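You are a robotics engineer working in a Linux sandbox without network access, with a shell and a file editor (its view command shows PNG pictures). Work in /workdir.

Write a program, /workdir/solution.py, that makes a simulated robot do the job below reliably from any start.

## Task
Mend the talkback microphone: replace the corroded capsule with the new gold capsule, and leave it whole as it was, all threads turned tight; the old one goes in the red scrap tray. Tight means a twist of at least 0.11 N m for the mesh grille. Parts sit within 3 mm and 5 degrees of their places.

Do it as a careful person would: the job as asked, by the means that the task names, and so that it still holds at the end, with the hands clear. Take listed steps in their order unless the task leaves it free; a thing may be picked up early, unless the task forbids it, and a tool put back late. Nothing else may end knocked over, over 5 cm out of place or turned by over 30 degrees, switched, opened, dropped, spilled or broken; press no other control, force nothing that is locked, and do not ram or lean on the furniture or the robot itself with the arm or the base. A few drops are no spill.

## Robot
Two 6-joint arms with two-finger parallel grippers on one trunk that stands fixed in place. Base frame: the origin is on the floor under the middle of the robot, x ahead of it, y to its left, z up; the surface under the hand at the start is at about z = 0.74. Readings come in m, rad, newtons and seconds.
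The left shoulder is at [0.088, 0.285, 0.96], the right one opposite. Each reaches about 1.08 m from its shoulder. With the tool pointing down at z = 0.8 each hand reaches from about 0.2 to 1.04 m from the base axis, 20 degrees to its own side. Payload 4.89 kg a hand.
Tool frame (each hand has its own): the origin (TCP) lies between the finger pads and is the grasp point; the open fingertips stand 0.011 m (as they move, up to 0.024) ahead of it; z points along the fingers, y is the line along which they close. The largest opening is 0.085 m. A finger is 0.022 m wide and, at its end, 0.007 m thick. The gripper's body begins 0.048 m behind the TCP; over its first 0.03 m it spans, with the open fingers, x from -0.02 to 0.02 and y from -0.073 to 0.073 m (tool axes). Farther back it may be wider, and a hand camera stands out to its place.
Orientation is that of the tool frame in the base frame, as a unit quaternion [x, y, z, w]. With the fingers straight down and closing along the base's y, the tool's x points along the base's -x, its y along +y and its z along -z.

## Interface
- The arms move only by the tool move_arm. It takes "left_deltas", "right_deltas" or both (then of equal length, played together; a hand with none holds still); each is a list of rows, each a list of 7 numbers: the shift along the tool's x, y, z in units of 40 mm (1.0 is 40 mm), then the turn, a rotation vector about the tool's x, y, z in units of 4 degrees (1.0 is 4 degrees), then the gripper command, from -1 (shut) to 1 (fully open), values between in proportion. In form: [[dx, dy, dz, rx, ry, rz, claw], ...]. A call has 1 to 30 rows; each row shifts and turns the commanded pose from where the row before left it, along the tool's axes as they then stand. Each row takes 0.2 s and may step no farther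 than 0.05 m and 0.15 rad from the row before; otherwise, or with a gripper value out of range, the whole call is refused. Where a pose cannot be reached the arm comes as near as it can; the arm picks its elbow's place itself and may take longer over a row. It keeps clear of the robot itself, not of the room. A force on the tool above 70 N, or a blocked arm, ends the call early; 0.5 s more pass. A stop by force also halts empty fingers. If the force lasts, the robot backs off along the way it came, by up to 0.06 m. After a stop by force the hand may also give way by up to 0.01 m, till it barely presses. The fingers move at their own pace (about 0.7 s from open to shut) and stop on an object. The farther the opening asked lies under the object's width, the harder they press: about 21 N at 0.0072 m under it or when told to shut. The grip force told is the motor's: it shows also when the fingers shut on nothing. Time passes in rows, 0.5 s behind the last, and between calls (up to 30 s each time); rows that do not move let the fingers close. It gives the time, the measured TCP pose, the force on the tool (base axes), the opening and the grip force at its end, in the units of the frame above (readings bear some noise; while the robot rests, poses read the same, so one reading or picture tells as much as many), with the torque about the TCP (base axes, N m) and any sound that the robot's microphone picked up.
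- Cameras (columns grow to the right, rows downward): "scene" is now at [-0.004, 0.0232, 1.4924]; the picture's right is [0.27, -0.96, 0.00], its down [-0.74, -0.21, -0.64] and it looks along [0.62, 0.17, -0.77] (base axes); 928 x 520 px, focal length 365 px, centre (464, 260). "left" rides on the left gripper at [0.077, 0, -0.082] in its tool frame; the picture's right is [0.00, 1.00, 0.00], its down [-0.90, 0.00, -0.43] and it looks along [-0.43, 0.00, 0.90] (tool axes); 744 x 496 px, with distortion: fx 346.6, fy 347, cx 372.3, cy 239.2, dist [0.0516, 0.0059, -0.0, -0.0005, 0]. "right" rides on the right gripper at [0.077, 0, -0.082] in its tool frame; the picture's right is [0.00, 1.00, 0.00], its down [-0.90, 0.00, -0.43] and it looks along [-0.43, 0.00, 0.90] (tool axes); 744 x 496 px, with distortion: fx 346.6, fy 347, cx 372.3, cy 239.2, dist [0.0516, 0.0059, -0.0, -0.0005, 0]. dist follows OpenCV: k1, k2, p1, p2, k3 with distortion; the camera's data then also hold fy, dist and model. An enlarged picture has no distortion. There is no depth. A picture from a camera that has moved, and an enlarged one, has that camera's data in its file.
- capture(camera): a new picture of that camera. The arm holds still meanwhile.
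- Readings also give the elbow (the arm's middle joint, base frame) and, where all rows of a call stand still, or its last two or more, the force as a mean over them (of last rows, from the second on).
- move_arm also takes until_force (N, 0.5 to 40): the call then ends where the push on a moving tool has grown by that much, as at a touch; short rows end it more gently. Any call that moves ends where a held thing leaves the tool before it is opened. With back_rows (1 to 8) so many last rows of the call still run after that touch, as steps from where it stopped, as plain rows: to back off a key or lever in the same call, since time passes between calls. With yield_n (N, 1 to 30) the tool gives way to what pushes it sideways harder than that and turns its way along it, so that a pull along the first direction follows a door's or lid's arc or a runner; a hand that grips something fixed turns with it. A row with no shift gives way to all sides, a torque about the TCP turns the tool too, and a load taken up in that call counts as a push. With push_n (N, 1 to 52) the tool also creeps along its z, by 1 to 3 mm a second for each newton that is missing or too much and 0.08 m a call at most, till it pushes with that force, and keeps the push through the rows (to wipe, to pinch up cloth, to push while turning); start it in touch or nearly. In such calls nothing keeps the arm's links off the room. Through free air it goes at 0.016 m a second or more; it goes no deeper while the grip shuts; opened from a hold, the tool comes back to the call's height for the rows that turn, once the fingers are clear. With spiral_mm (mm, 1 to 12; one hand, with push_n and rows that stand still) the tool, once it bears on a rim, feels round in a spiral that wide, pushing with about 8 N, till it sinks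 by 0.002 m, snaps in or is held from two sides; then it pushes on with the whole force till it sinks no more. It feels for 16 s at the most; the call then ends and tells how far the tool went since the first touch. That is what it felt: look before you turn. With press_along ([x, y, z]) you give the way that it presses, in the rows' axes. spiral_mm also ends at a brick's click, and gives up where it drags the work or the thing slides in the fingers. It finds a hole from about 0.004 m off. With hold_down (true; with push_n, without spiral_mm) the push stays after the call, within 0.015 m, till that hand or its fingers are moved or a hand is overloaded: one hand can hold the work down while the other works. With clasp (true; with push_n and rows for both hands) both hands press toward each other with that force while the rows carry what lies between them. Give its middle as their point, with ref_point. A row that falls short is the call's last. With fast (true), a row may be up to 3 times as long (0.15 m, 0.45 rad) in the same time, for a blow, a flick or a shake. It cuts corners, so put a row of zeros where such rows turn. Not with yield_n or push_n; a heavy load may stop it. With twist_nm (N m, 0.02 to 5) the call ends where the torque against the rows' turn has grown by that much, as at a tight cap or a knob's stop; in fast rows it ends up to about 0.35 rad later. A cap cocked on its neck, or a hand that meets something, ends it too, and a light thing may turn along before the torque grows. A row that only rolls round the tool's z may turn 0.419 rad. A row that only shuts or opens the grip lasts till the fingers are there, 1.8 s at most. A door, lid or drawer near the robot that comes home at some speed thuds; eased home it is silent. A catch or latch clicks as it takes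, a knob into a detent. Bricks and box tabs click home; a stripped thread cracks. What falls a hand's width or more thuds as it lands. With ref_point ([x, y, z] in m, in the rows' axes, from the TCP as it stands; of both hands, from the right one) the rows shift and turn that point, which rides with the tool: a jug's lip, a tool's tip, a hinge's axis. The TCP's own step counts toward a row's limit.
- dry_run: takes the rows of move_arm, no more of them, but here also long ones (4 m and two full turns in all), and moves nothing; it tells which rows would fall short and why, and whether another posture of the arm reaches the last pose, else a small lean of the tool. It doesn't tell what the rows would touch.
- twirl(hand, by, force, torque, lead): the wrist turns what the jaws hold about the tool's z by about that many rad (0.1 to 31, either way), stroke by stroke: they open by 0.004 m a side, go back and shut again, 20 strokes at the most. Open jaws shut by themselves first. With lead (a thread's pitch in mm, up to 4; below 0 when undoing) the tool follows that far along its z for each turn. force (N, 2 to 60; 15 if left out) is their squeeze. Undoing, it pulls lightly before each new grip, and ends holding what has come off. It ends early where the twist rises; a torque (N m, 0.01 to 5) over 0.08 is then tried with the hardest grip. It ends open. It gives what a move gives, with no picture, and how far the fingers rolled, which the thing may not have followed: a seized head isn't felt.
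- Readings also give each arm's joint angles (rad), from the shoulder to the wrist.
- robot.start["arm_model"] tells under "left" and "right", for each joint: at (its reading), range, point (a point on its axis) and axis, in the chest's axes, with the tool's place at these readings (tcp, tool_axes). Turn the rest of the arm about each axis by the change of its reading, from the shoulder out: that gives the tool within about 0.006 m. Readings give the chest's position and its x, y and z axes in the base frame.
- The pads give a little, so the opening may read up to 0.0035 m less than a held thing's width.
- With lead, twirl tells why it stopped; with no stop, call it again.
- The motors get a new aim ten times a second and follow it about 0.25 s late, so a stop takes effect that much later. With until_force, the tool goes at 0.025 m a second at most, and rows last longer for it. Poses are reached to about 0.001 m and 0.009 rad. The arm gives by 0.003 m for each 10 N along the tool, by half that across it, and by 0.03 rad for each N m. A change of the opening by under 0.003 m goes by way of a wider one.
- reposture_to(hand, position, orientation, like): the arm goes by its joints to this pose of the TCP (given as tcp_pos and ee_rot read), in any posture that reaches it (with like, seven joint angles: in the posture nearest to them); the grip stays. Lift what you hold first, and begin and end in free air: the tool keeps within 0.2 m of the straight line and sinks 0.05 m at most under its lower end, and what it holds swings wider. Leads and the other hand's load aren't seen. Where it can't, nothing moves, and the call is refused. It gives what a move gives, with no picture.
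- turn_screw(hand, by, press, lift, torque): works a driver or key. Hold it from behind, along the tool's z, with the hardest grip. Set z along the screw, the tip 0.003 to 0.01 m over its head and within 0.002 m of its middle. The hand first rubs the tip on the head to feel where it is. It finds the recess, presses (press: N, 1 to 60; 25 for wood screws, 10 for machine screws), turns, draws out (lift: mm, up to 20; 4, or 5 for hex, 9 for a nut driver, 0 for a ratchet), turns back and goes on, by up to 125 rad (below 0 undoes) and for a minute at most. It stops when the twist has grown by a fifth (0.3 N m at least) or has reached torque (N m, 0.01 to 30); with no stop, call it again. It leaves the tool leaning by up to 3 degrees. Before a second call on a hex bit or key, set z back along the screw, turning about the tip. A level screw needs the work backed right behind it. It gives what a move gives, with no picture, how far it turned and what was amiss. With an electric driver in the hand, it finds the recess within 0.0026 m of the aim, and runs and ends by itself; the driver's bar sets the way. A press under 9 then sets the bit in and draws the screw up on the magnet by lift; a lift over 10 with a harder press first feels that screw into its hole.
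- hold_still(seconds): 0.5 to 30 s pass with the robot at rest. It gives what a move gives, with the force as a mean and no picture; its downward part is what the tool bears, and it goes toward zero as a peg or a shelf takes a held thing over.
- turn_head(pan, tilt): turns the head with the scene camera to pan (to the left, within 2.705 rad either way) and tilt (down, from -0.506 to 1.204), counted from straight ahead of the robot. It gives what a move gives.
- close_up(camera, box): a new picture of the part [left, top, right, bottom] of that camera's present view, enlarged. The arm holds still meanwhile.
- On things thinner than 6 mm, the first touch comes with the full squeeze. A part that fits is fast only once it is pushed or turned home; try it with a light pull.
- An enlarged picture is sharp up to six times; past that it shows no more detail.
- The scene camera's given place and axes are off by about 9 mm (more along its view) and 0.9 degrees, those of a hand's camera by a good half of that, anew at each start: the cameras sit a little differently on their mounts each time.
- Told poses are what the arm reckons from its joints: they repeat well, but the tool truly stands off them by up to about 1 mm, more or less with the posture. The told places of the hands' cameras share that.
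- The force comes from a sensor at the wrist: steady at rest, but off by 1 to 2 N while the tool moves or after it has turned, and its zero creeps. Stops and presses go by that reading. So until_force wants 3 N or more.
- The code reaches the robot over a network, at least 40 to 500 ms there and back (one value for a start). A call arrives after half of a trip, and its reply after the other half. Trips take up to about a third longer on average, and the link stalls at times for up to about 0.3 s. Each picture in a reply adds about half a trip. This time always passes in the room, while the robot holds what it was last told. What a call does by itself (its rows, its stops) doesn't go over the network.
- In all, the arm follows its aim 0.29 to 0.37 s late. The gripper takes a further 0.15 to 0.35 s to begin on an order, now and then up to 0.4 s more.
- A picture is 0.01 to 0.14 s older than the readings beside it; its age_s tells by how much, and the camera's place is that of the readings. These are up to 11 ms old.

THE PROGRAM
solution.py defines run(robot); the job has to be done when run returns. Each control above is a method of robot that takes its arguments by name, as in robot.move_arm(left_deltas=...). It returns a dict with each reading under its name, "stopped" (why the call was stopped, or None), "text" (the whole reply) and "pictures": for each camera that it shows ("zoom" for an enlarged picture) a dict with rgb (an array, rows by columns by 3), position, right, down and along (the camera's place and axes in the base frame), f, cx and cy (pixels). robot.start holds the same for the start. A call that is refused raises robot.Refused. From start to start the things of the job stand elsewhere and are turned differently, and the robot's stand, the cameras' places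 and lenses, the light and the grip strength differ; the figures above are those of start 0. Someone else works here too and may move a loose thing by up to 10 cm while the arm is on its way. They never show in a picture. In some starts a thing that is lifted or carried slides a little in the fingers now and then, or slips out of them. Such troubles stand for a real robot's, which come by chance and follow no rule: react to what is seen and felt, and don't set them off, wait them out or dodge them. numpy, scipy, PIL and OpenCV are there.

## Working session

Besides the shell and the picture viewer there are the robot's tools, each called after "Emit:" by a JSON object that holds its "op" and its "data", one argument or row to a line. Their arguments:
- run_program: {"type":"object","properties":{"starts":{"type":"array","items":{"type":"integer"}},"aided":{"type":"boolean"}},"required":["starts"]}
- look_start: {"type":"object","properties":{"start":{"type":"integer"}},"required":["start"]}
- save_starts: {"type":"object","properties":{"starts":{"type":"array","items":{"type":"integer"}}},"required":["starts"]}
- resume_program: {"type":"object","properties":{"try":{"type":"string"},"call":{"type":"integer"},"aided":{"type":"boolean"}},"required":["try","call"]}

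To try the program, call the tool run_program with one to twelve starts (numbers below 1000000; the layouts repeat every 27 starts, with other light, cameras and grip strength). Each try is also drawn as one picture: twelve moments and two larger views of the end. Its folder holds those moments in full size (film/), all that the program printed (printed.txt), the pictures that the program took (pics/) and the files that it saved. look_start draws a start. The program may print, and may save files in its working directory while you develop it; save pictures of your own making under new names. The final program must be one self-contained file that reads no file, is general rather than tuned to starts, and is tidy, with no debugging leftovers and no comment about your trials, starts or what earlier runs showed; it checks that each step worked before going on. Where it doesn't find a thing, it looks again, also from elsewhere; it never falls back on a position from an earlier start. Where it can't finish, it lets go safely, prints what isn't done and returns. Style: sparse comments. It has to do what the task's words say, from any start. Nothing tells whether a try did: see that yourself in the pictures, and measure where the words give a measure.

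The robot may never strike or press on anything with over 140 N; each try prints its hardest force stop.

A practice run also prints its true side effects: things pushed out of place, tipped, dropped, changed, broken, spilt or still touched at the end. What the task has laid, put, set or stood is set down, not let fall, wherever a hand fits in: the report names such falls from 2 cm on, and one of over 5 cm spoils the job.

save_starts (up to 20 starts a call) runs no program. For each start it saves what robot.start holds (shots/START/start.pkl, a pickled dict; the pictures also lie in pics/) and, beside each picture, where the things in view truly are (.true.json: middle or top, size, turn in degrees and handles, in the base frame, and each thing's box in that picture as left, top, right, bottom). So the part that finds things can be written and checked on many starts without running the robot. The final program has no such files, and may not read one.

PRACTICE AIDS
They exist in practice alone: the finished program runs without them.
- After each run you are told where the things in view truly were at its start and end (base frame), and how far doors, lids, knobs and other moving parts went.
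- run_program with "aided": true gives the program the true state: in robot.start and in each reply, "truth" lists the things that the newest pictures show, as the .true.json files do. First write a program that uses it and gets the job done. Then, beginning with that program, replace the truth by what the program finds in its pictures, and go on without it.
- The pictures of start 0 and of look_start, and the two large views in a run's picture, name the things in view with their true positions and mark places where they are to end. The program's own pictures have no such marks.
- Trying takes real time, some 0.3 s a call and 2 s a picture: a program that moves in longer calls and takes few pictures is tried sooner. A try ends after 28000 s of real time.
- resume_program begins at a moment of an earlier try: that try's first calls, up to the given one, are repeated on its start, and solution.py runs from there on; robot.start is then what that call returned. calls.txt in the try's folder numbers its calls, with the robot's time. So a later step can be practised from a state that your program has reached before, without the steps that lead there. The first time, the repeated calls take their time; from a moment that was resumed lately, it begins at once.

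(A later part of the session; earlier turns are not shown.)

View /workdir/v/m.png

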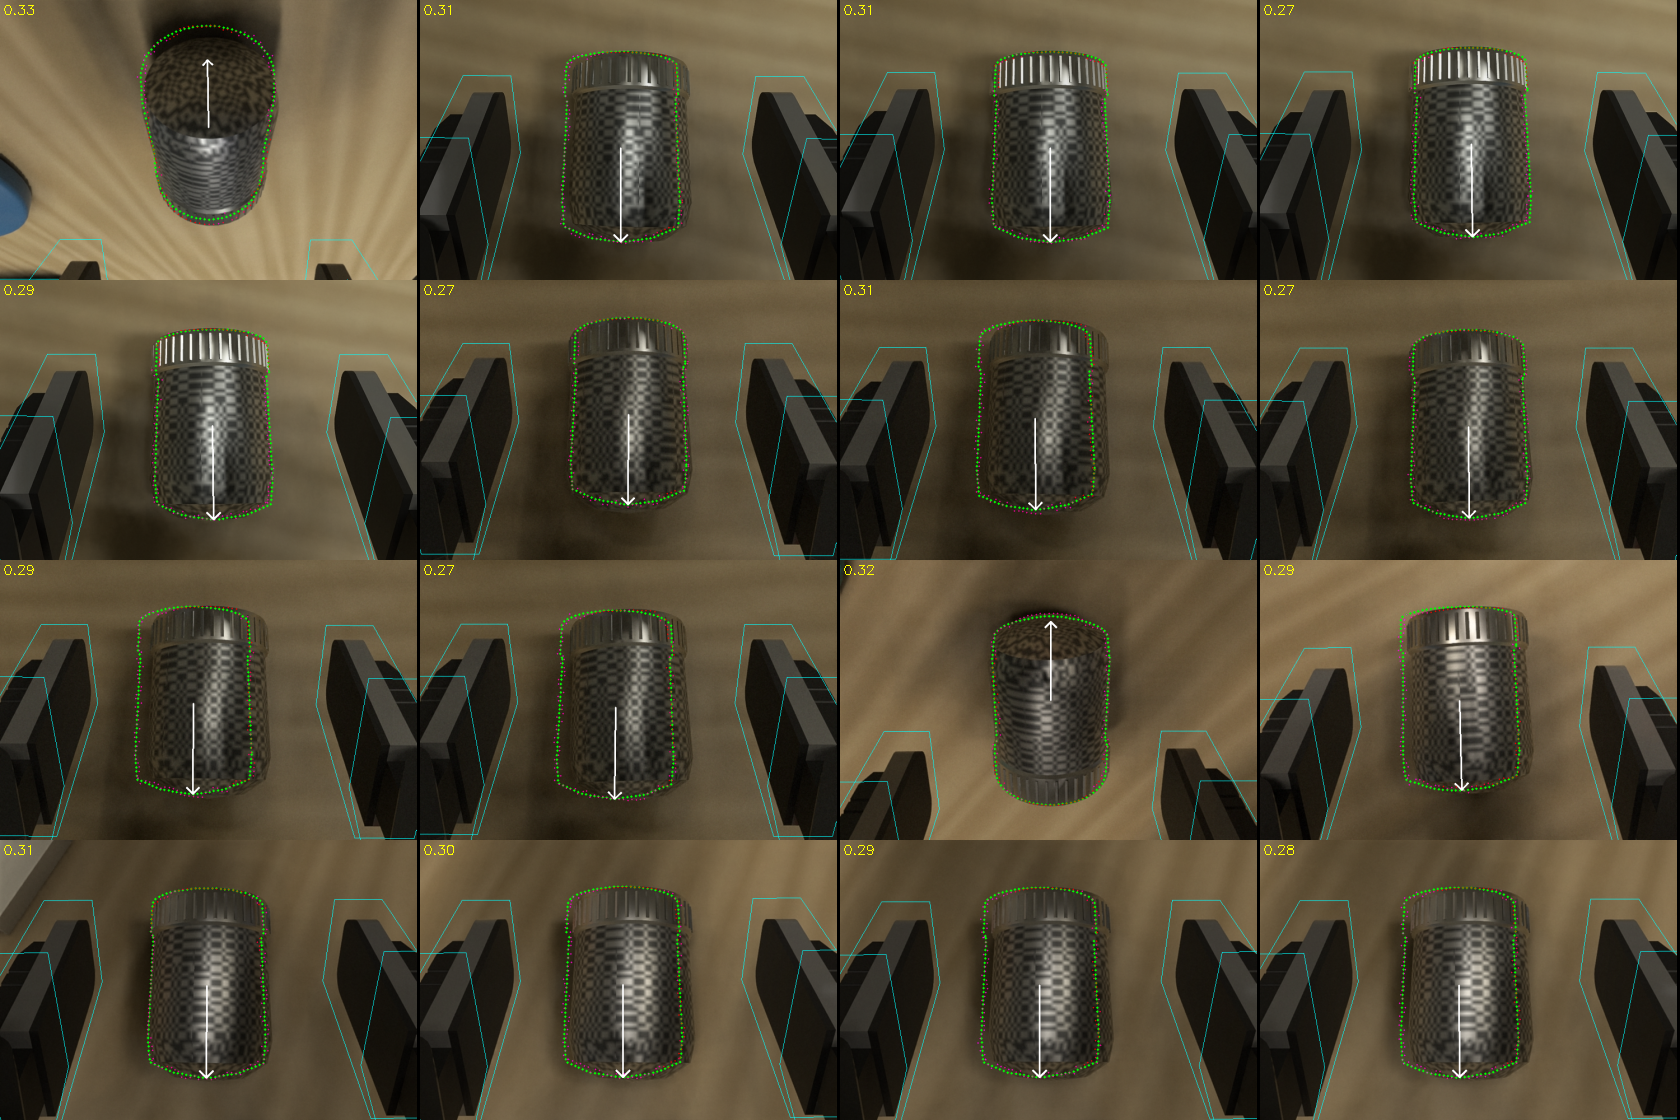

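```bash
cd /workdir && wc -l dev/*.py | tail -30 && cat dev/d_fit.py
```

```text
  1355 dev/final.py
   269 dev/g_job.py
    46 dev/harness.py
    34 dev/logger.py
    16 dev/margins.py
    28 dev/mkset.py
     9 dev/model.py
    11 dev/mont.py
    16 dev/p_drop.py
    39 dev/p_mix.py
     8 dev/p_short.py
    15 dev/paint.py
     3 dev/setlib.py
    14 dev/t_cup.py
    16 dev/t_foam.py
    12 dev/t_gl.py
    13 dev/t_hold.py
    30 dev/t_lying.py
     6 dev/t_lying2.py
    19 dev/t_map.py
    19 dev/t_mesh.py
    10 dev/t_mesh2.py
    19 dev/t_mesh3.py
    19 dev/t_top.py
    22 dev/t_top2.py
    23 dev/t_tray.py
    18 dev/t_tray2.py
    19 dev/util.py
    63 dev/x0.py
  3509 total

def lathe(*profile):
    """Points of a convex round body, from pairs of radius and height in mm."""
    angles = np.linspace(0, 2 * np.pi, 60, endpoint=False)
    return np.array([(r * np.cos(a), r * np.sin(a), h) for r, h in profile for a in angles]) / 1000


def box(xs, ys, zs):
    return np.array([(x, y, z) for x in xs for y in ys for z in zs]) / 1000


class Looks(NamedTuple):
    colour: str
    pieces: list
    screens: list = []


class Thing:
    """A thing made of convex pieces.

    above and below are what shows best of it when it stands upright or upside
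    down. hold is the height on it for the pads. Its foot meets the microphone
    at the level entry and sits home at seat. pose is that of its middle while it
    is known to stand there; near is where it was last.
    """

    def __init__(self, name, body, above=None, below=None, hold=0, seat=0, depth=0, bore=0):
        self.name, self.hold, self.bore = name, hold, bore
        self.seat, self.entry = TABLE + seat, TABLE + seat + depth
        self.body, self.above, self.below = body, above or body, below or body
        _, self.radius, self.height = np.vstack(body.pieces).max(0)
        self.level = np.vstack(self.above.pieces)[:, 2].mean()
        self.half = UP * self.height / 2
        self.points = np.vstack(body.pieces) - self.half
        self._pose = self.near = None

    @property
    def pose(self):
        return self._pose

    @pose.setter
    def pose(self, pose):
        self._pose = pose
        if pose:
            self.near = pose.pos

    def looks(self, axes):
        colour, *groups = \
            self.above if axes[2, 2] > 0.95 else self.below if axes[2, 2] < -0.95 else self.body
        return Looks(colour, *([piece - self.half for piece in group] for group in groups))

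    def width(self, hold):
        """Its size between the pads, given its pose in the hand."""
        return self.height if abs(hold.axes[1, 2]) > 0.7 else 2 * self.radius

    def resting(self, spot, floor=TABLE, axes=np.eye(3)):
        return Pose(at_height(spot, floor - np.min(self.points @ axes[2])), axes)

    def span(self, pose=None):
        heights = (pose or self.pose).carry(self.points)[:, 2]
        return heights.min(), heights.max()


def depth_in(corners, pixels):
    """How far pixels lie inside the convex hull of some corners."""
    hull = cv2.convexHull(np.float32(corners))[:, 0]
    along = np.roll(hull, -1, 0) - hull
    inward = along[:, ::-1] * [-1, 1] / (np.linalg.norm(along, axis=1, keepdims=True) + 1e-9)
    return (pixels @ inward.T - np.sum(hull * inward, 1)).min(1)


def outline(view, thing, pose):
    """The visible silhouette: points of the body, their pixels and outward normals."""
    _, pieces, screens = thing.looks(pose.axes)
    flats = [view.project(pose.carry(piece)) for piece in pieces + screens]
    flats += [view.project(corners) for corners in view.hidden]
    found = []
    for piece, flat in zip(pieces, flats):
        order = cv2.convexHull(np.float32(flat), returnPoints=False)[:, 0]
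        order = np.append(order, order[0])
        sides = np.diff(flat[order], axis=0)
        lengths = np.linalg.norm(sides, axis=1) + 1e-9
        ends = np.cumsum(lengths)
        marks = np.arange(0, ends[-1], view.scale(pose.pos) * thing.radius / 14)
        i = np.searchsorted(ends, marks)
        back = ((ends[i] - marks) / lengths[i])[:, None]
        points = back * piece[order[i]] + (1 - back) * piece[order[i + 1]]
        pixels = view.project(pose.carry(points))
        normals = sides[i, ::-1] * [1, -1] / lengths[i, None]
        keep = view.shows(pixels, 6)
        for other in flats:
            if other is not flat:
                keep &= depth_in(other, pixels) < -1
        found.append((points[keep], pixels[keep], normals[keep]))
    return [np.vstack(column) for column in zip(*found)]


def edges(view, thing, pose, reach):
    """Silhouette points with the nearby edge in the picture, its normal and its clearness."""
    points, pixels, normals = outline(view, thing, pose)
    if not len(points):
        return points, pixels, normals, np.zeros(0)
    count = int(reach * view.scale(pose.pos)) + 6
    steps = np.arange(-count, count + 1)
    lines = pixels[:, None] + steps[:, None] * normals[:, None]
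    member = sample(view.masks[thing.looks(pose.axes).colour], lines)
    slope = np.linalg.norm(np.gradient(sample(view.tint, lines), axis=1), axis=2) * view.shows(lines, 2)
    trust = 0.35 + 0.65 * np.clip(member[:, :-10] - member[:, 10:], 0, 1)
    best = np.argmax(slope[:, 5:-5] * trust, axis=1)
    near = best[:, None] + np.arange(3, 8)
    weights = np.take_along_axis(slope, near, 1) ** 2 + 1e-12
    shift = np.sum(weights * steps[near], 1) / weights.sum(1)
    clear = np.minimum(np.sqrt(weights[:, 2]) / 0.006, 1) * trust[np.arange(len(best)), best]
    return points, pixels + shift[:, None] * normals, normals, clear


def fit(sights, spread, reach):
    """Adjusts some numbers until the silhouettes that follow from them lie on edges.

    sights(numbers) lists view, thing and pose; spread is the numbers' likely
    size. Gives the numbers, and the share of the silhouettes that is borne out.
    """
    def errors(change):
        return np.concatenate([
            np.sum((view.project(pose.carry(points)) - pixels) * normals, 1) / view.scale(pose.pos)
            for (view, _, pose), (points, pixels, normals, _) in zip(sights(change * spread), found)])

    def cost(change):
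        error = errors(change) / (0.25 * width)
        return np.append(clear * np.sign(error) * np.sqrt(np.log1p(error ** 2)), change)

    change = np.zeros(len(spread))
    for width in np.geomspace(reach, 0.0012, 5):
        found = [edges(*sight, width) for sight in sights(change * spread)]
        clear = np.concatenate([lines[3] for lines in found])
        if len(clear) < 20:
            return change * spread, 0.0
        change = least_squares(cost, change, xtol=1e-3, ftol=1e-3, max_nfev=10).x
    return change * spread, np.mean(clear * np.exp(-(errors(change) / 0.0008) ** 2))


def refine(views, thing, pose, shift, swing=(0, 0, 0), reach=0.008):
    """The pose that suits the pictures best near a given one, and how well it does."""
    def changed(numbers):
        return Pose(pose.pos + numbers[:3], turn(numbers[3:]) @ pose.axes)

    numbers, support = fit(lambda numbers: [(view, thing, changed(numbers)) for view in views],
                           np.array([*shift, *swing]), reach)
    return changed(numbers), support


def likeliest(trials):
    return max(trials, key=lambda trial: trial[-1])


def sightings(view, thing, around, radius, others=()):
    """Places near a point where a patch of the thing's colour and size shows, best first."""
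    cell = thing.radius / 7
    offsets = np.arange(-radius - 21 * cell, radius + 21 * cell, cell)
    grid = at_height(around, TABLE + thing.level) + np.stack(np.meshgrid(offsets, offsets, [0]), -1)[:, :, 0]
    pixels = view.project(grid)
    seen = sample(~view.covered(view.hidden), pixels)

    def share(colour, inner, outer):
        distance = np.hypot(*np.mgrid[-21:22, -21:22]) / 7
        kernel = np.float32((distance >= inner) & (distance < outer))
        count = cv2.filter2D(sample(view.masks[colour], pixels) * seen, -1, kernel)
        return count / np.maximum(cv2.filter2D(seen, -1, kernel), 0.6 * kernel.sum())

    colour = thing.body.colour
    ring = (1.3, 1.8) if thing.radius > 0.04 else (2.2, 3)
    ground = share("wood", *ring) + share("red", *ring)
    score = share(colour, 0, 1.1) * (0.6 + 0.6 * ground) - share(colour, *ring)
    score *= np.linalg.norm((grid - around)[..., :2], axis=2) < radius
    for other in others:
        if other.body.colour != "red":
            score *= 1 - 0.6 * sample(view.covered([other.pose.carry(other.points)], 3), pixels)
    spots = []
    while score.max() > 0.27 and len(spots) < 3:
        peak = grid[np.unravel_index(score.argmax(), score.shape)]
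        near = np.linalg.norm(grid - peak, axis=2) < 2.5 * thing.radius
        spots.append(grid[near & (score > 0.8 * score.max())].mean(0))
        score[near] = 0
    return spots


def crossing(views, spots):
    """The point nearest to the lines from each camera through its spot."""
    rays = [unit(spot - view.place) for view, spot in zip(views, spots)]
    flats = [np.eye(3) - np.outer(ray, ray) for ray in rays]
    return np.linalg.solve(sum(flats), sum(flat @ spot for flat, spot in zip(flats, spots)))


def mouth_on_top(views, thing, pose):
    """Whether a cup's dark hollow shows at the end that this pose takes for its top."""
    vote = 0.0
    for view in views:
        facing = unit(view.place - pose.pos) @ pose.axes[:, 2]
        rim, inside = (
            sample(view.light, view.project(pose.carry(lathe((r, 0)) + np.sign(facing) * thing.half)))
            for r in 1000 * thing.bore + np.array([1.5, -2.5]))
        vote += facing * abs(facing) * np.clip(np.median(rim - inside) - 0.12, -0.2, 0.2)
    return vote > 0


def ribbing(views, thing, pose, end):
    """How much more one end of a lying thing varies round about than lengthwise."""
    band = lathe(*((1000 * thing.radius, h) for h in np.arange(-11, 2, 0.6))) + thing.half
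    total = 0.0
    for view in views:
        for yaw in np.arange(4) * 0.03:
            here, beside = (pose.carry(end * band @ turn(a * UP)).reshape(-1, 60, 3) for a in (yaw, yaw + 0.03))
            facing = (here[0] - here[0].mean(0)) @ unit(view.place - pose.pos) > 0.5 * thing.radius
            here, beside = (sample(view.light, view.project(points)) * facing for points in (here, beside))
            total += np.abs(here - beside).mean() - np.abs(np.diff(here, axis=0)).mean()
    return total


def wrong_way_round(views, thing, pose):
    if thing.looks(pose.axes).colour == "mesh":
        return ribbing(views, thing, pose, 1) > ribbing(views, thing, pose, -1)
    return thing.bore and mouth_on_top(views, thing, pose)


def locate(views, thing, spot, ground=TABLE):
    """A loose part's pose, whichever way up it is, and how well the pictures bear it out."""
    def attempt(start, rock):
        pose, support = refine(views, thing, start, (0.005, 0.005, 0.002), (rock, rock, 0.3), 0.012)
        return pose, rock, support - 0.15 * rock - 15 * min(abs(thing.span(pose)[0] - ground - 0.001), 0.008)

    pose, rock, support = attempt(thing.resting(spot, ground), 0.01)
    for floor in (ground, ground + 0.016):
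        if support < 0.7 or thing.span(pose)[0] < ground - 0.003:
            trials = [attempt(thing.resting(spot, floor, turn(tilt * heading(i * np.pi / 4))), rock)
                      for tilt, rock, count in ((0, 0.05, 1), (np.pi, 0.05, 1), (np.pi / 2, 0, 8), (2.4, 0.3, 8))
                      for i in range(count)]
            pose, rock, support = likeliest([(pose, rock, support), *trials])
    if wrong_way_round(views, thing, pose):
        pose, _, _ = attempt(Pose(pose.pos, pose.axes * [1, -1, -1]), rock)
    if thing.looks(pose.axes).colour == "mesh":
        # The mesh mirrors the table at its edges, so its weave has to vouch for it.
        inside = np.concatenate([view.masks["weave"][view.covered([pose.carry(thing.points)])] for view in views])
        support *= 3 * inside.sum() / max(inside.size, 1)
    return pose, support


def neck_is_bare(view, mic):
    """Whether the blue foot shows where a capsule would hide it, and nothing lies on the neck."""
    def share(colour, *ring):
        return sample(view.masks[colour], view.project(at_height(mic.near, NECK) + lathe(ring))).mean()

    return share("blue", 11, 25) > 0.25 and share("gold", 8, 12) + share("green", 8, 12) < 0.25


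def microphone():
    foot = lathe((61.7, 12.8), (45, 18), (25, 24))
    post = lathe((20, 24), (20, 40), (20, 58), (12, 85), (12, 102))
    return Thing("microphone", Looks("blue", [lathe((62, 0)), foot, post]),
                 Looks("blue", [foot], [lathe((24, 20), (24, 122))]))


def capsule(name, colour):
    can = lathe((11, 8), (12, 9), (12, 21), (12, 33.4), (11.4, 34))
    peg = lathe((3.8, 0), (4.7, 1), (4.7, 8))
    return Thing(name, Looks(colour, [can, peg]), Looks(colour, [can]), hold=0.024, seat=0.06, depth=0.008)


def liner():
    cup = lathe((16, 0), (16, 16), (16, 31.8), (13, 34))
    return Thing("foam liner", Looks("gold", [cup]), hold=0.02, seat=0.068, depth=0.026, bore=0.0128)


def grille():
    ring, cap = lathe((21.5, 0), (21.5, 11)), lathe((19.45, 55.8), (11, 59), (1, 60.5))
    mesh = np.vstack([lathe((20.5, 11), (20.5, 30), (20.5, 48)), cap])
    return Thing("mesh grille", Looks("mesh", [ring, mesh]), Looks("steel", [cap]),
                 Looks("steel", [lathe((21, 0))]), hold=0.034, seat=0.058, depth=0.044, bore=0.018)


def tray():
    corners = [lathe((6, 0), (8, 6), (8, 24))[::4] + corner for corner in box((-32, 32), (-42, 42), [0])]
    rim = [box((-40, 40), range(-40, 41, 10), [24]), box(range(-30, 31, 10), (-50, 50), [24])]
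    return Thing("scrap tray", Looks("red", [np.vstack(corners + rim)]))
```

```bash
cd /workdir && cat dev/a_head.py dev/c_view.py
```

```text
"""Replaces the capsule of the talkback microphone.

The microphone is a stack: a capsule that snaps into the neck, a foam liner
over it and a mesh grille that screws onto the neck.
"""
from collections import Counter
from typing import NamedTuple

import cv2
import numpy as np
from scipy import ndimage
from scipy.optimize import least_squares
from scipy.spatial import cKDTree
from scipy.spatial.distance import cdist
from scipy.spatial.transform import Rotation

TABLE = 0.74
NECK = TABLE + 0.068
UP = np.array([0.0, 0.0, 1.0])
WIDEST = 0.085
FINGER_ROOM = 0.02


class Trouble(Exception):
    """A step did not work out."""


class Pose(NamedTuple):
    pos: np.ndarray
    axes: np.ndarray

    def carry(self, points):
        return points @ self.axes.T + self.pos

    def raised(self, height):
        return Pose(self.pos + height * UP, self.axes)

    def tilt(self):
        return angle_between(self.axes[:, 2], UP)

    def inverse(self):
        return Pose(-self.pos @ self.axes, self.axes.T)

    def __matmul__(self, other):
        return Pose(self.carry(other.pos), self.axes @ other.axes)


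def unit(v):
    return np.asarray(v, float) / np.linalg.norm(v)


def turn(vector):
    return Rotation.from_rotvec(vector).as_matrix()


def heading(angle):
    return np.array([np.cos(angle), np.sin(angle), 0.0])


def angle_between(a, b):
    return np.arccos(np.clip(a @ b, -1, 1))


def apart(a, b):
    return np.hypot(a[0] - b[0], a[1] - b[1])


def at_height(point, z):
    return np.array([point[0], point[1], z])


def disc(radius):
    return cv2.getStructuringElement(cv2.MORPH_ELLIPSE, (2 * int(radius) + 1,) * 2)


def opened(mask, radius):
    return cv2.morphologyEx(mask.astype(np.uint8), cv2.MORPH_OPEN, disc(radius))


def closed(mask, radius):
    return cv2.morphologyEx(mask.astype(np.uint8), cv2.MORPH_CLOSE, disc(radius))


def sample(image, pixels):
    pixels = np.atleast_2d(pixels[..., 0]), np.atleast_2d(pixels[..., 1])
    return cv2.remap(image.astype(np.float32, copy=False), *np.float32(pixels), cv2.INTER_LINEAR)


class View:
    """A picture, its camera, and its pixels sorted by colour."""

    def __init__(self, picture, mount=np.zeros(6), hidden=()):
        self.picture, self.hidden = picture, list(hidden)
        self.focal = np.array([picture["f"], picture.get("fy", picture["f"])])
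        self.centre = np.array([picture["cx"], picture["cy"]]) - 0.5
        self.lens = np.array(picture.get("dist", np.zeros(5)), float)
        self.size = np.array(picture["rgb"].shape[1::-1])
        self.remount(mount)
        self.sort_colours()

    def remount(self, mount):
        """Corrects the told camera pose by a shift and a turn in its own axes."""
        axes = np.column_stack([self.picture[k] for k in ("right", "down", "along")])
        self.place = self.picture["position"] + axes @ mount[:3]
        self.axes = axes @ turn(mount[3:])

    def project(self, points):
        local = (points - self.place) @ self.axes
        depth = np.maximum(local[..., 2], 0.01)
        x, y = np.clip(local[..., 0] / depth, -4, 4), np.clip(local[..., 1] / depth, -4, 4)
        k1, k2, p1, p2, k3 = self.lens
        r = x * x + y * y
        gain = 1 + r * (k1 + r * (k2 + r * k3)) + 2 * (p1 * y + p2 * x)
        return np.stack([x * gain + p2 * r, y * gain + p1 * r], -1) * self.focal + self.centre

    def scale(self, point):
        """Pixels to the metre at a point."""
        return self.focal[0] / max((point - self.place) @ self.axes[:, 2], 0.03)

    def shows(self, pixels, margin=0):
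        return np.all((pixels >= margin) & (pixels <= self.size - 1 - margin), -1)

    def covered(self, bodies, margin=0):
        mask = np.zeros(self.size[::-1], np.uint8)
        for points in bodies:
            cv2.fillConvexPoly(mask, cv2.convexHull(np.int32(self.project(points).round())), 1)
        return cv2.dilate(mask, disc(margin)) > 0

    def sort_colours(self):
        rgb = cv2.GaussianBlur(self.picture["rgb"].astype(np.float32), (0, 0), 0.9)
        hue, sat, value = cv2.split(cv2.cvtColor(rgb / 255, cv2.COLOR_RGB2HSV))
        tan = (hue > 20) & (hue < 60) & (sat > 0.32) & (sat < 0.62)
        if tan.sum() < 500:
            tan[:] = True
        # The table's wood serves as the reference for colour and brightness.
        wood = np.median(rgb[tan & (value >= np.median(value[tan]))], axis=0)
        rgb *= np.float32([1.0, 0.85, 0.61]) / np.maximum(wood, 1)
        hue, sat, value = cv2.split(cv2.cvtColor(rgb, cv2.COLOR_RGB2HSV))
        self.tint = (rgb + 0.03) / (rgb + 0.03).sum(2, keepdims=True)
        self.light = np.log(rgb[..., 1] + 0.1)
        rough = cv2.morphologyEx(self.light, cv2.MORPH_CLOSE, disc(4)) \
            - cv2.morphologyEx(self.light, cv2.MORPH_OPEN, disc(4))

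        def hues(low, high):
            return (hue - low) % 360 < high - low

        blue = hues(198, 235) & (sat > 0.2) & (value > 0.1)
        steel = (sat < 0.27) & ~blue
        by_steel = (cv2.blur(np.float32(steel), (21, 21)) > 0.15) & (sat < 0.6) & ~blue
        self.masks = {
            "wood": hues(24, 52) & (sat > 0.3) & (sat < 0.58) & (value > 0.35) & (rough < 0.25),
            "paper": steel & (value > 0.6),
            "steel": steel,
            "blue": blue,
            "red": hues(-15, 14) & (sat > 0.45) & (value > 0.15),
            "gold": hues(24, 60) & (sat > 0.64) & (value > 0.12),
            "green": hues(70, 168) & (sat > 0.18) & (value > 0.06),
            "mesh": opened(closed((by_steel & (rough > 0.17)) | steel | (value < 0.1), 3), 4) > 0,
            "weave": closed(steel & (rough > 0.15), 3) > 0,
        }
```

```bash
cd /workdir && cat dev/e_arm.py
```

```text
class Link:
    """Passes calls on to the robot, and keeps its last readings and all that it has heard."""

    def __init__(self, robot):
        self.robot, self.readings, self.heard = robot, robot.start, ""

    def call(self, name, **arguments):
        try:
            reply = getattr(self.robot, name)(**arguments)
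        except self.robot.Refused as refusal:
            raise Trouble(f"{name} was refused: {refusal}") from None
        self.heard += str(reply.get("heard") or "")
        if "left_tcp_pos" in reply:
            self.readings = reply
        return reply

    def picture(self, camera, frame=None):
        if frame is None:
            return self.call("capture", camera=camera)["pictures"][camera]
        return self.call("close_up", camera=camera, box=[int(v) for v in frame])["pictures"]["zoom"]


class Arm:
    """One arm: its kinematics, its camera, the pose it was last told, and its moves."""

    def __init__(self, link, side):
        self.link, self.side = link, side
        start = link.robot.start
        self.told = self.first_pose = self.pose()
        self.first_view = View(start["pictures"][side])
        self.opening, self.mount = WIDEST, np.zeros(6)
        model, chest = start["arm_model"][side], np.array(start["chest position"])
        joints, tcp = model["point"] + chest, model["tcp"] + chest
        across, along = np.array(model["axis"][1]), np.array(model["tool_axes"][2])
        self.base = joints[0]
        self.length = sum(np.linalg.norm(np.cross(joints[b] - joints[a], across))
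                          for a, b in ((1, 3), (3, 4)))
        self.hand = (tcp - joints[5]) @ along
        wrist = tcp - self.hand * along
        self.crank = np.linalg.norm(wrist - joints[5])
        self.offset = (wrist - self.base) @ across

    def read(self, name):
        return np.array(self.link.readings[f"{self.side}_{name}"])

    def pose(self):
        return Pose(self.read("tcp_pos"), Rotation.from_quat(self.read("ee_rot")).as_matrix())

    def wrist(self, pos, along):
        """The first wrist joint's place, the second one's axis, and the normal of the arm's plane."""
        middle = pos - self.hand * along
        x, y, _ = middle - self.base
        swing = np.arctan2(y, x) - np.arcsin(np.clip(self.offset / np.hypot(x, y), -1, 1))
        across = heading(swing + np.pi / 2)
        axis = unit(np.cross(along, across))
        return middle - self.crank * axis, axis, across

    def reaches(self, pose):
        joint, _, across = self.wrist(pose.pos, pose.axes[:, 2])
        return 0.15 < np.linalg.norm(np.cross(joint - self.base, across)) < self.length - 0.012

    def posed(self, pos, along=-UP, roll=0.0):
        """A pose by the way the fingers point and the last joint's turn from its middle."""
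        x = turn(along * roll) @ -self.wrist(pos, along)[1]
        return Pose(pos, np.column_stack([x, np.cross(along, x), along]))

    def roll(self, pose):
        x, y, _ = pose.axes[:, 0] @ self.posed(pose.pos, pose.axes[:, 2]).axes
        return np.arctan2(y, x)

    def balls(self, pose, opening):
        """Centres and radii of balls that fill the hand, its camera and the wrist."""
        half = opening / 2
        finger = np.array([(0, half + 0.003, 0.012, 0.009), (0, half + 0.01, -0.008, 0.013),
                           (0, half + 0.02, -0.03, 0.018), (0, 0.05, -0.06, 0.025)])
        body = [(0, 0, -0.09, 0.04), (0, 0, -0.14, 0.045), (0, 0, -0.19, 0.05),
                (0, 0, -0.25, 0.06), (0.08, 0, -0.095, 0.03)]
        local = np.vstack([finger, finger * [1, -1, 1, 1], body])
        joint, _, across = self.wrist(pose.pos, pose.axes[:, 2])
        centres = np.vstack([pose.carry(local[:, :3]), joint, joint - self.offset * across])
        return centres, np.append(local[:, 3], [0.065, 0.065])

    def fingers(self):
        half = 500 * self.read("finger_gap")
        tip = 26 - 13 * (max(half, 0) / 42.5) ** 2.5
        pad = box((-13, 13), (half - 1, half + 11), (-20, tip))
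        links = np.vstack([box((-15, 15), (half + 2, half + 22), [tip - 22]),
                           box((-23, 23), (min(half, 20), 85), [-60])])
        return [self.pose().carry(part * [1, side, 1]) for part in (pad, links) for side in (-1, 1)]

    def look(self, point=None, radius=None, load=()):
        """A picture of the hand's camera: whole, or enlarged round a point."""
        frame = None
        if point is not None:
            view = self.first_view
            view.remount(self.mount)
            point = (self.first_pose @ self.pose().inverse()).carry(point)
            half = np.minimum(radius * view.scale(point) * np.array([1.5, 1]), view.size / 2)
            middle = np.clip(view.project(point), half, view.size - half)
            frame = [*(middle - half), *(middle + half)]
        return View(self.link.picture(self.side, frame), self.mount, [*self.fingers(), *load])

    def way(self, start, end, speed):
        """The poses, one a row, of a straight move that starts and ends softly."""
        first, last = self.roll(start), self.roll(end)
        swing = abs(last - first) + 1.5 * angle_between(start.axes[:, 2], end.axes[:, 2])
        length = np.linalg.norm(end.pos - start.pos)
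        count = int(1.5 * max(length / (0.2 * speed), (swing + 2 * length) / 0.14)) + 1
        shares = np.linspace(0, 1, count + 1)
        return [self.posed(start.pos + t * (end.pos - start.pos),
                           unit(start.axes[:, 2] + t * (end.axes[:, 2] - start.axes[:, 2])),
                           first + t * (last - first)) for t in shares ** 2 * (3 - 2 * shares)]

    def send(self, steps, **how):
        """Plays rows with the present grip. Tells whether they ran without a stop."""
        claw = 2 * np.clip(self.opening / WIDEST, 0, 1) - 1
        rows = [[float(v) for v in (*step, claw)] for step in steps]
        return not self.link.call("move_arm", **{f"{self.side}_deltas": rows}, **how)["stopped"]

    def follow(self, poses, **how):
        for i in range(0, len(poses), 30):
            batch = poses[i:i + 30]
            steps = [a.inverse() @ b for a, b in zip([self.told] + batch, batch)]
            rows = [(*step.pos / 0.04, *Rotation.from_matrix(step.axes).as_rotvec(True) / 4)
                    for step in steps]
            through = self.send(rows, **how)
            self.told = batch[-1]
            if not through:
                break
        arrived = through and np.linalg.norm(self.pose().pos - self.told.pos) < 0.01
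        if not arrived or "yield_n" in how:
            self.told = self.pose()
        return arrived

    def move(self, pose, speed=0.2, **how):
        return self.follow(self.way(self.told, pose, speed)[1:], **how)

    def spin(self, angle, step=0.38):
        angles = np.linspace(0, angle, int(abs(angle) / step) + 2)[1:]
        self.follow([Pose(self.told.pos, self.told.axes @ turn(a * UP)) for a in angles])

    def align(self, pose):
        """Takes out the small error with which the arm reaches a pose."""
        for _ in range(3):
            if apart(self.pose().pos, pose.pos) > 0.0007:
                self.move(pose @ self.pose().inverse() @ self.told)

    def grip(self, opening, **how):
        self.opening = opening
        self.follow([self.told], **how)

    def push_down(self, force, rows, **how):
        down = [float(v) for v in -self.told.axes[2]]
        self.send([np.zeros(6)] * rows, push_n=force, press_along=down, **how)
        self.told = self.pose()

    def twirl(self, **how):
        stopped = self.link.call("twirl", hand=self.side, **how)["stopped"]
        self.told, self.opening = self.pose(), float(self.read("finger_gap"))
        return stopped


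class Bench:
    """The table: the things of the job, and a map of what else stands on it."""

    CELL = 0.005

    def __init__(self):
        self.mic, self.tray, self.grille, self.liner = microphone(), tray(), grille(), liner()
        self.old, self.new = capsule("corroded capsule", "green"), capsule("gold capsule", "gold")
        self.parts = self.grille, self.liner, self.old, self.new
        ticks = np.arange(0.2, 1.3, self.CELL), np.arange(-0.8, 0.8, self.CELL), [TABLE]
        self.grid = np.stack(np.meshgrid(*ticks), -1)[:, :, 0]
        self.free = np.zeros(self.grid.shape[:2], bool)
        self.paper = np.zeros(self.grid.shape[:2], np.float32)
        self.clutter = self.grid[0]

    def placed(self, but=None):
        return [thing for thing in (self.mic, self.tray, *self.parts) if thing.pose and thing is not but]

    def lost(self):
        return [thing for thing in self.parts if thing.near is not None and not thing.pose]

    def in_tray(self, thing):
        inside = np.all(np.abs(self.tray.pose.inverse().carry(thing.near)[:2]) < (0.03, 0.04))
        return inside and thing.span()[0] < TABLE + 0.01

    def meets_tray(self, centres, radii):
        tray = self.tray
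        return tray.pose and np.any(cdist(tray.pose.carry(tray.points), centres) < radii + 0.001)

    def note(self, view, radius):
        """Enters where a picture shows bare wood, and guesses the height of the rest."""
        pixels = view.project(self.grid)
        seen = view.shows(pixels, 2) & (sample(view.covered(view.hidden, 6), pixels) == 0)
        seen &= np.linalg.norm((self.grid - view.place)[..., :2], axis=2) < radius
        known = sample(view.covered([thing.pose.carry(thing.points) for thing in self.placed()]), pixels)
        free = (sample(view.masks["wood"], pixels) > 0.5) | (cv2.dilate(known, disc(3)) > 0)
        self.free[seen], self.paper[seen] = free[seen], sample(view.masks["paper"], pixels)[seen]
        depth = ndimage.distance_transform_edt(~self.bare()) * self.CELL
        leaflet = cv2.blur(self.paper, (31, 31)) > 0.2
        height = np.where(leaflet, np.minimum(1.4 * depth, 0.27), np.minimum(0.015 + 0.6 * depth, 0.07))
        self.clutter = (self.grid + height[..., None] * UP)[(depth > 0) & (depth < 0.25)][::2]

    def bare(self):
        labels, _ = ndimage.label(opened(closed(self.free, 1), 3))
        sizes = np.bincount(labels.ravel(), labels.ravel() > 0)
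        return (sizes > 0.35 * sizes.max())[labels]

    def on_table(self, spot, radius):
        beyond = np.linalg.norm((self.grid - spot)[..., :2], axis=2) - radius
        return np.mean(self.bare()[(beyond > 0) & (beyond < 0.05)].tolist() or [0]) > 0.4

    def obstacles(self, but=None):
        bodies = [thing.pose.carry(thing.points) for thing in self.placed(but)]
        return cKDTree(np.vstack([self.clutter, *bodies]))

    def free_spot(self, thing, arms):
        """A roomy place near the microphone that these arms reach easily."""
        spots = self.grid[::2, ::2][self.bare()[::2, ::2]]
        room = cKDTree(self.obstacles(thing).data[:, :2]).query(spots[:, :2])[0]
        cost = np.linalg.norm(spots - self.mic.near, axis=1)
        cost += 10 * np.maximum(0.07 - room, 0) + 3 * np.maximum(0.1 - room, 0)
        for arm in arms:
            distance = np.linalg.norm((spots - arm.base)[:, :2], axis=1)
            cost += 3 * np.maximum(np.abs(distance - 0.62) - 0.17, 0)
        return spots[cost.argmin()]
```

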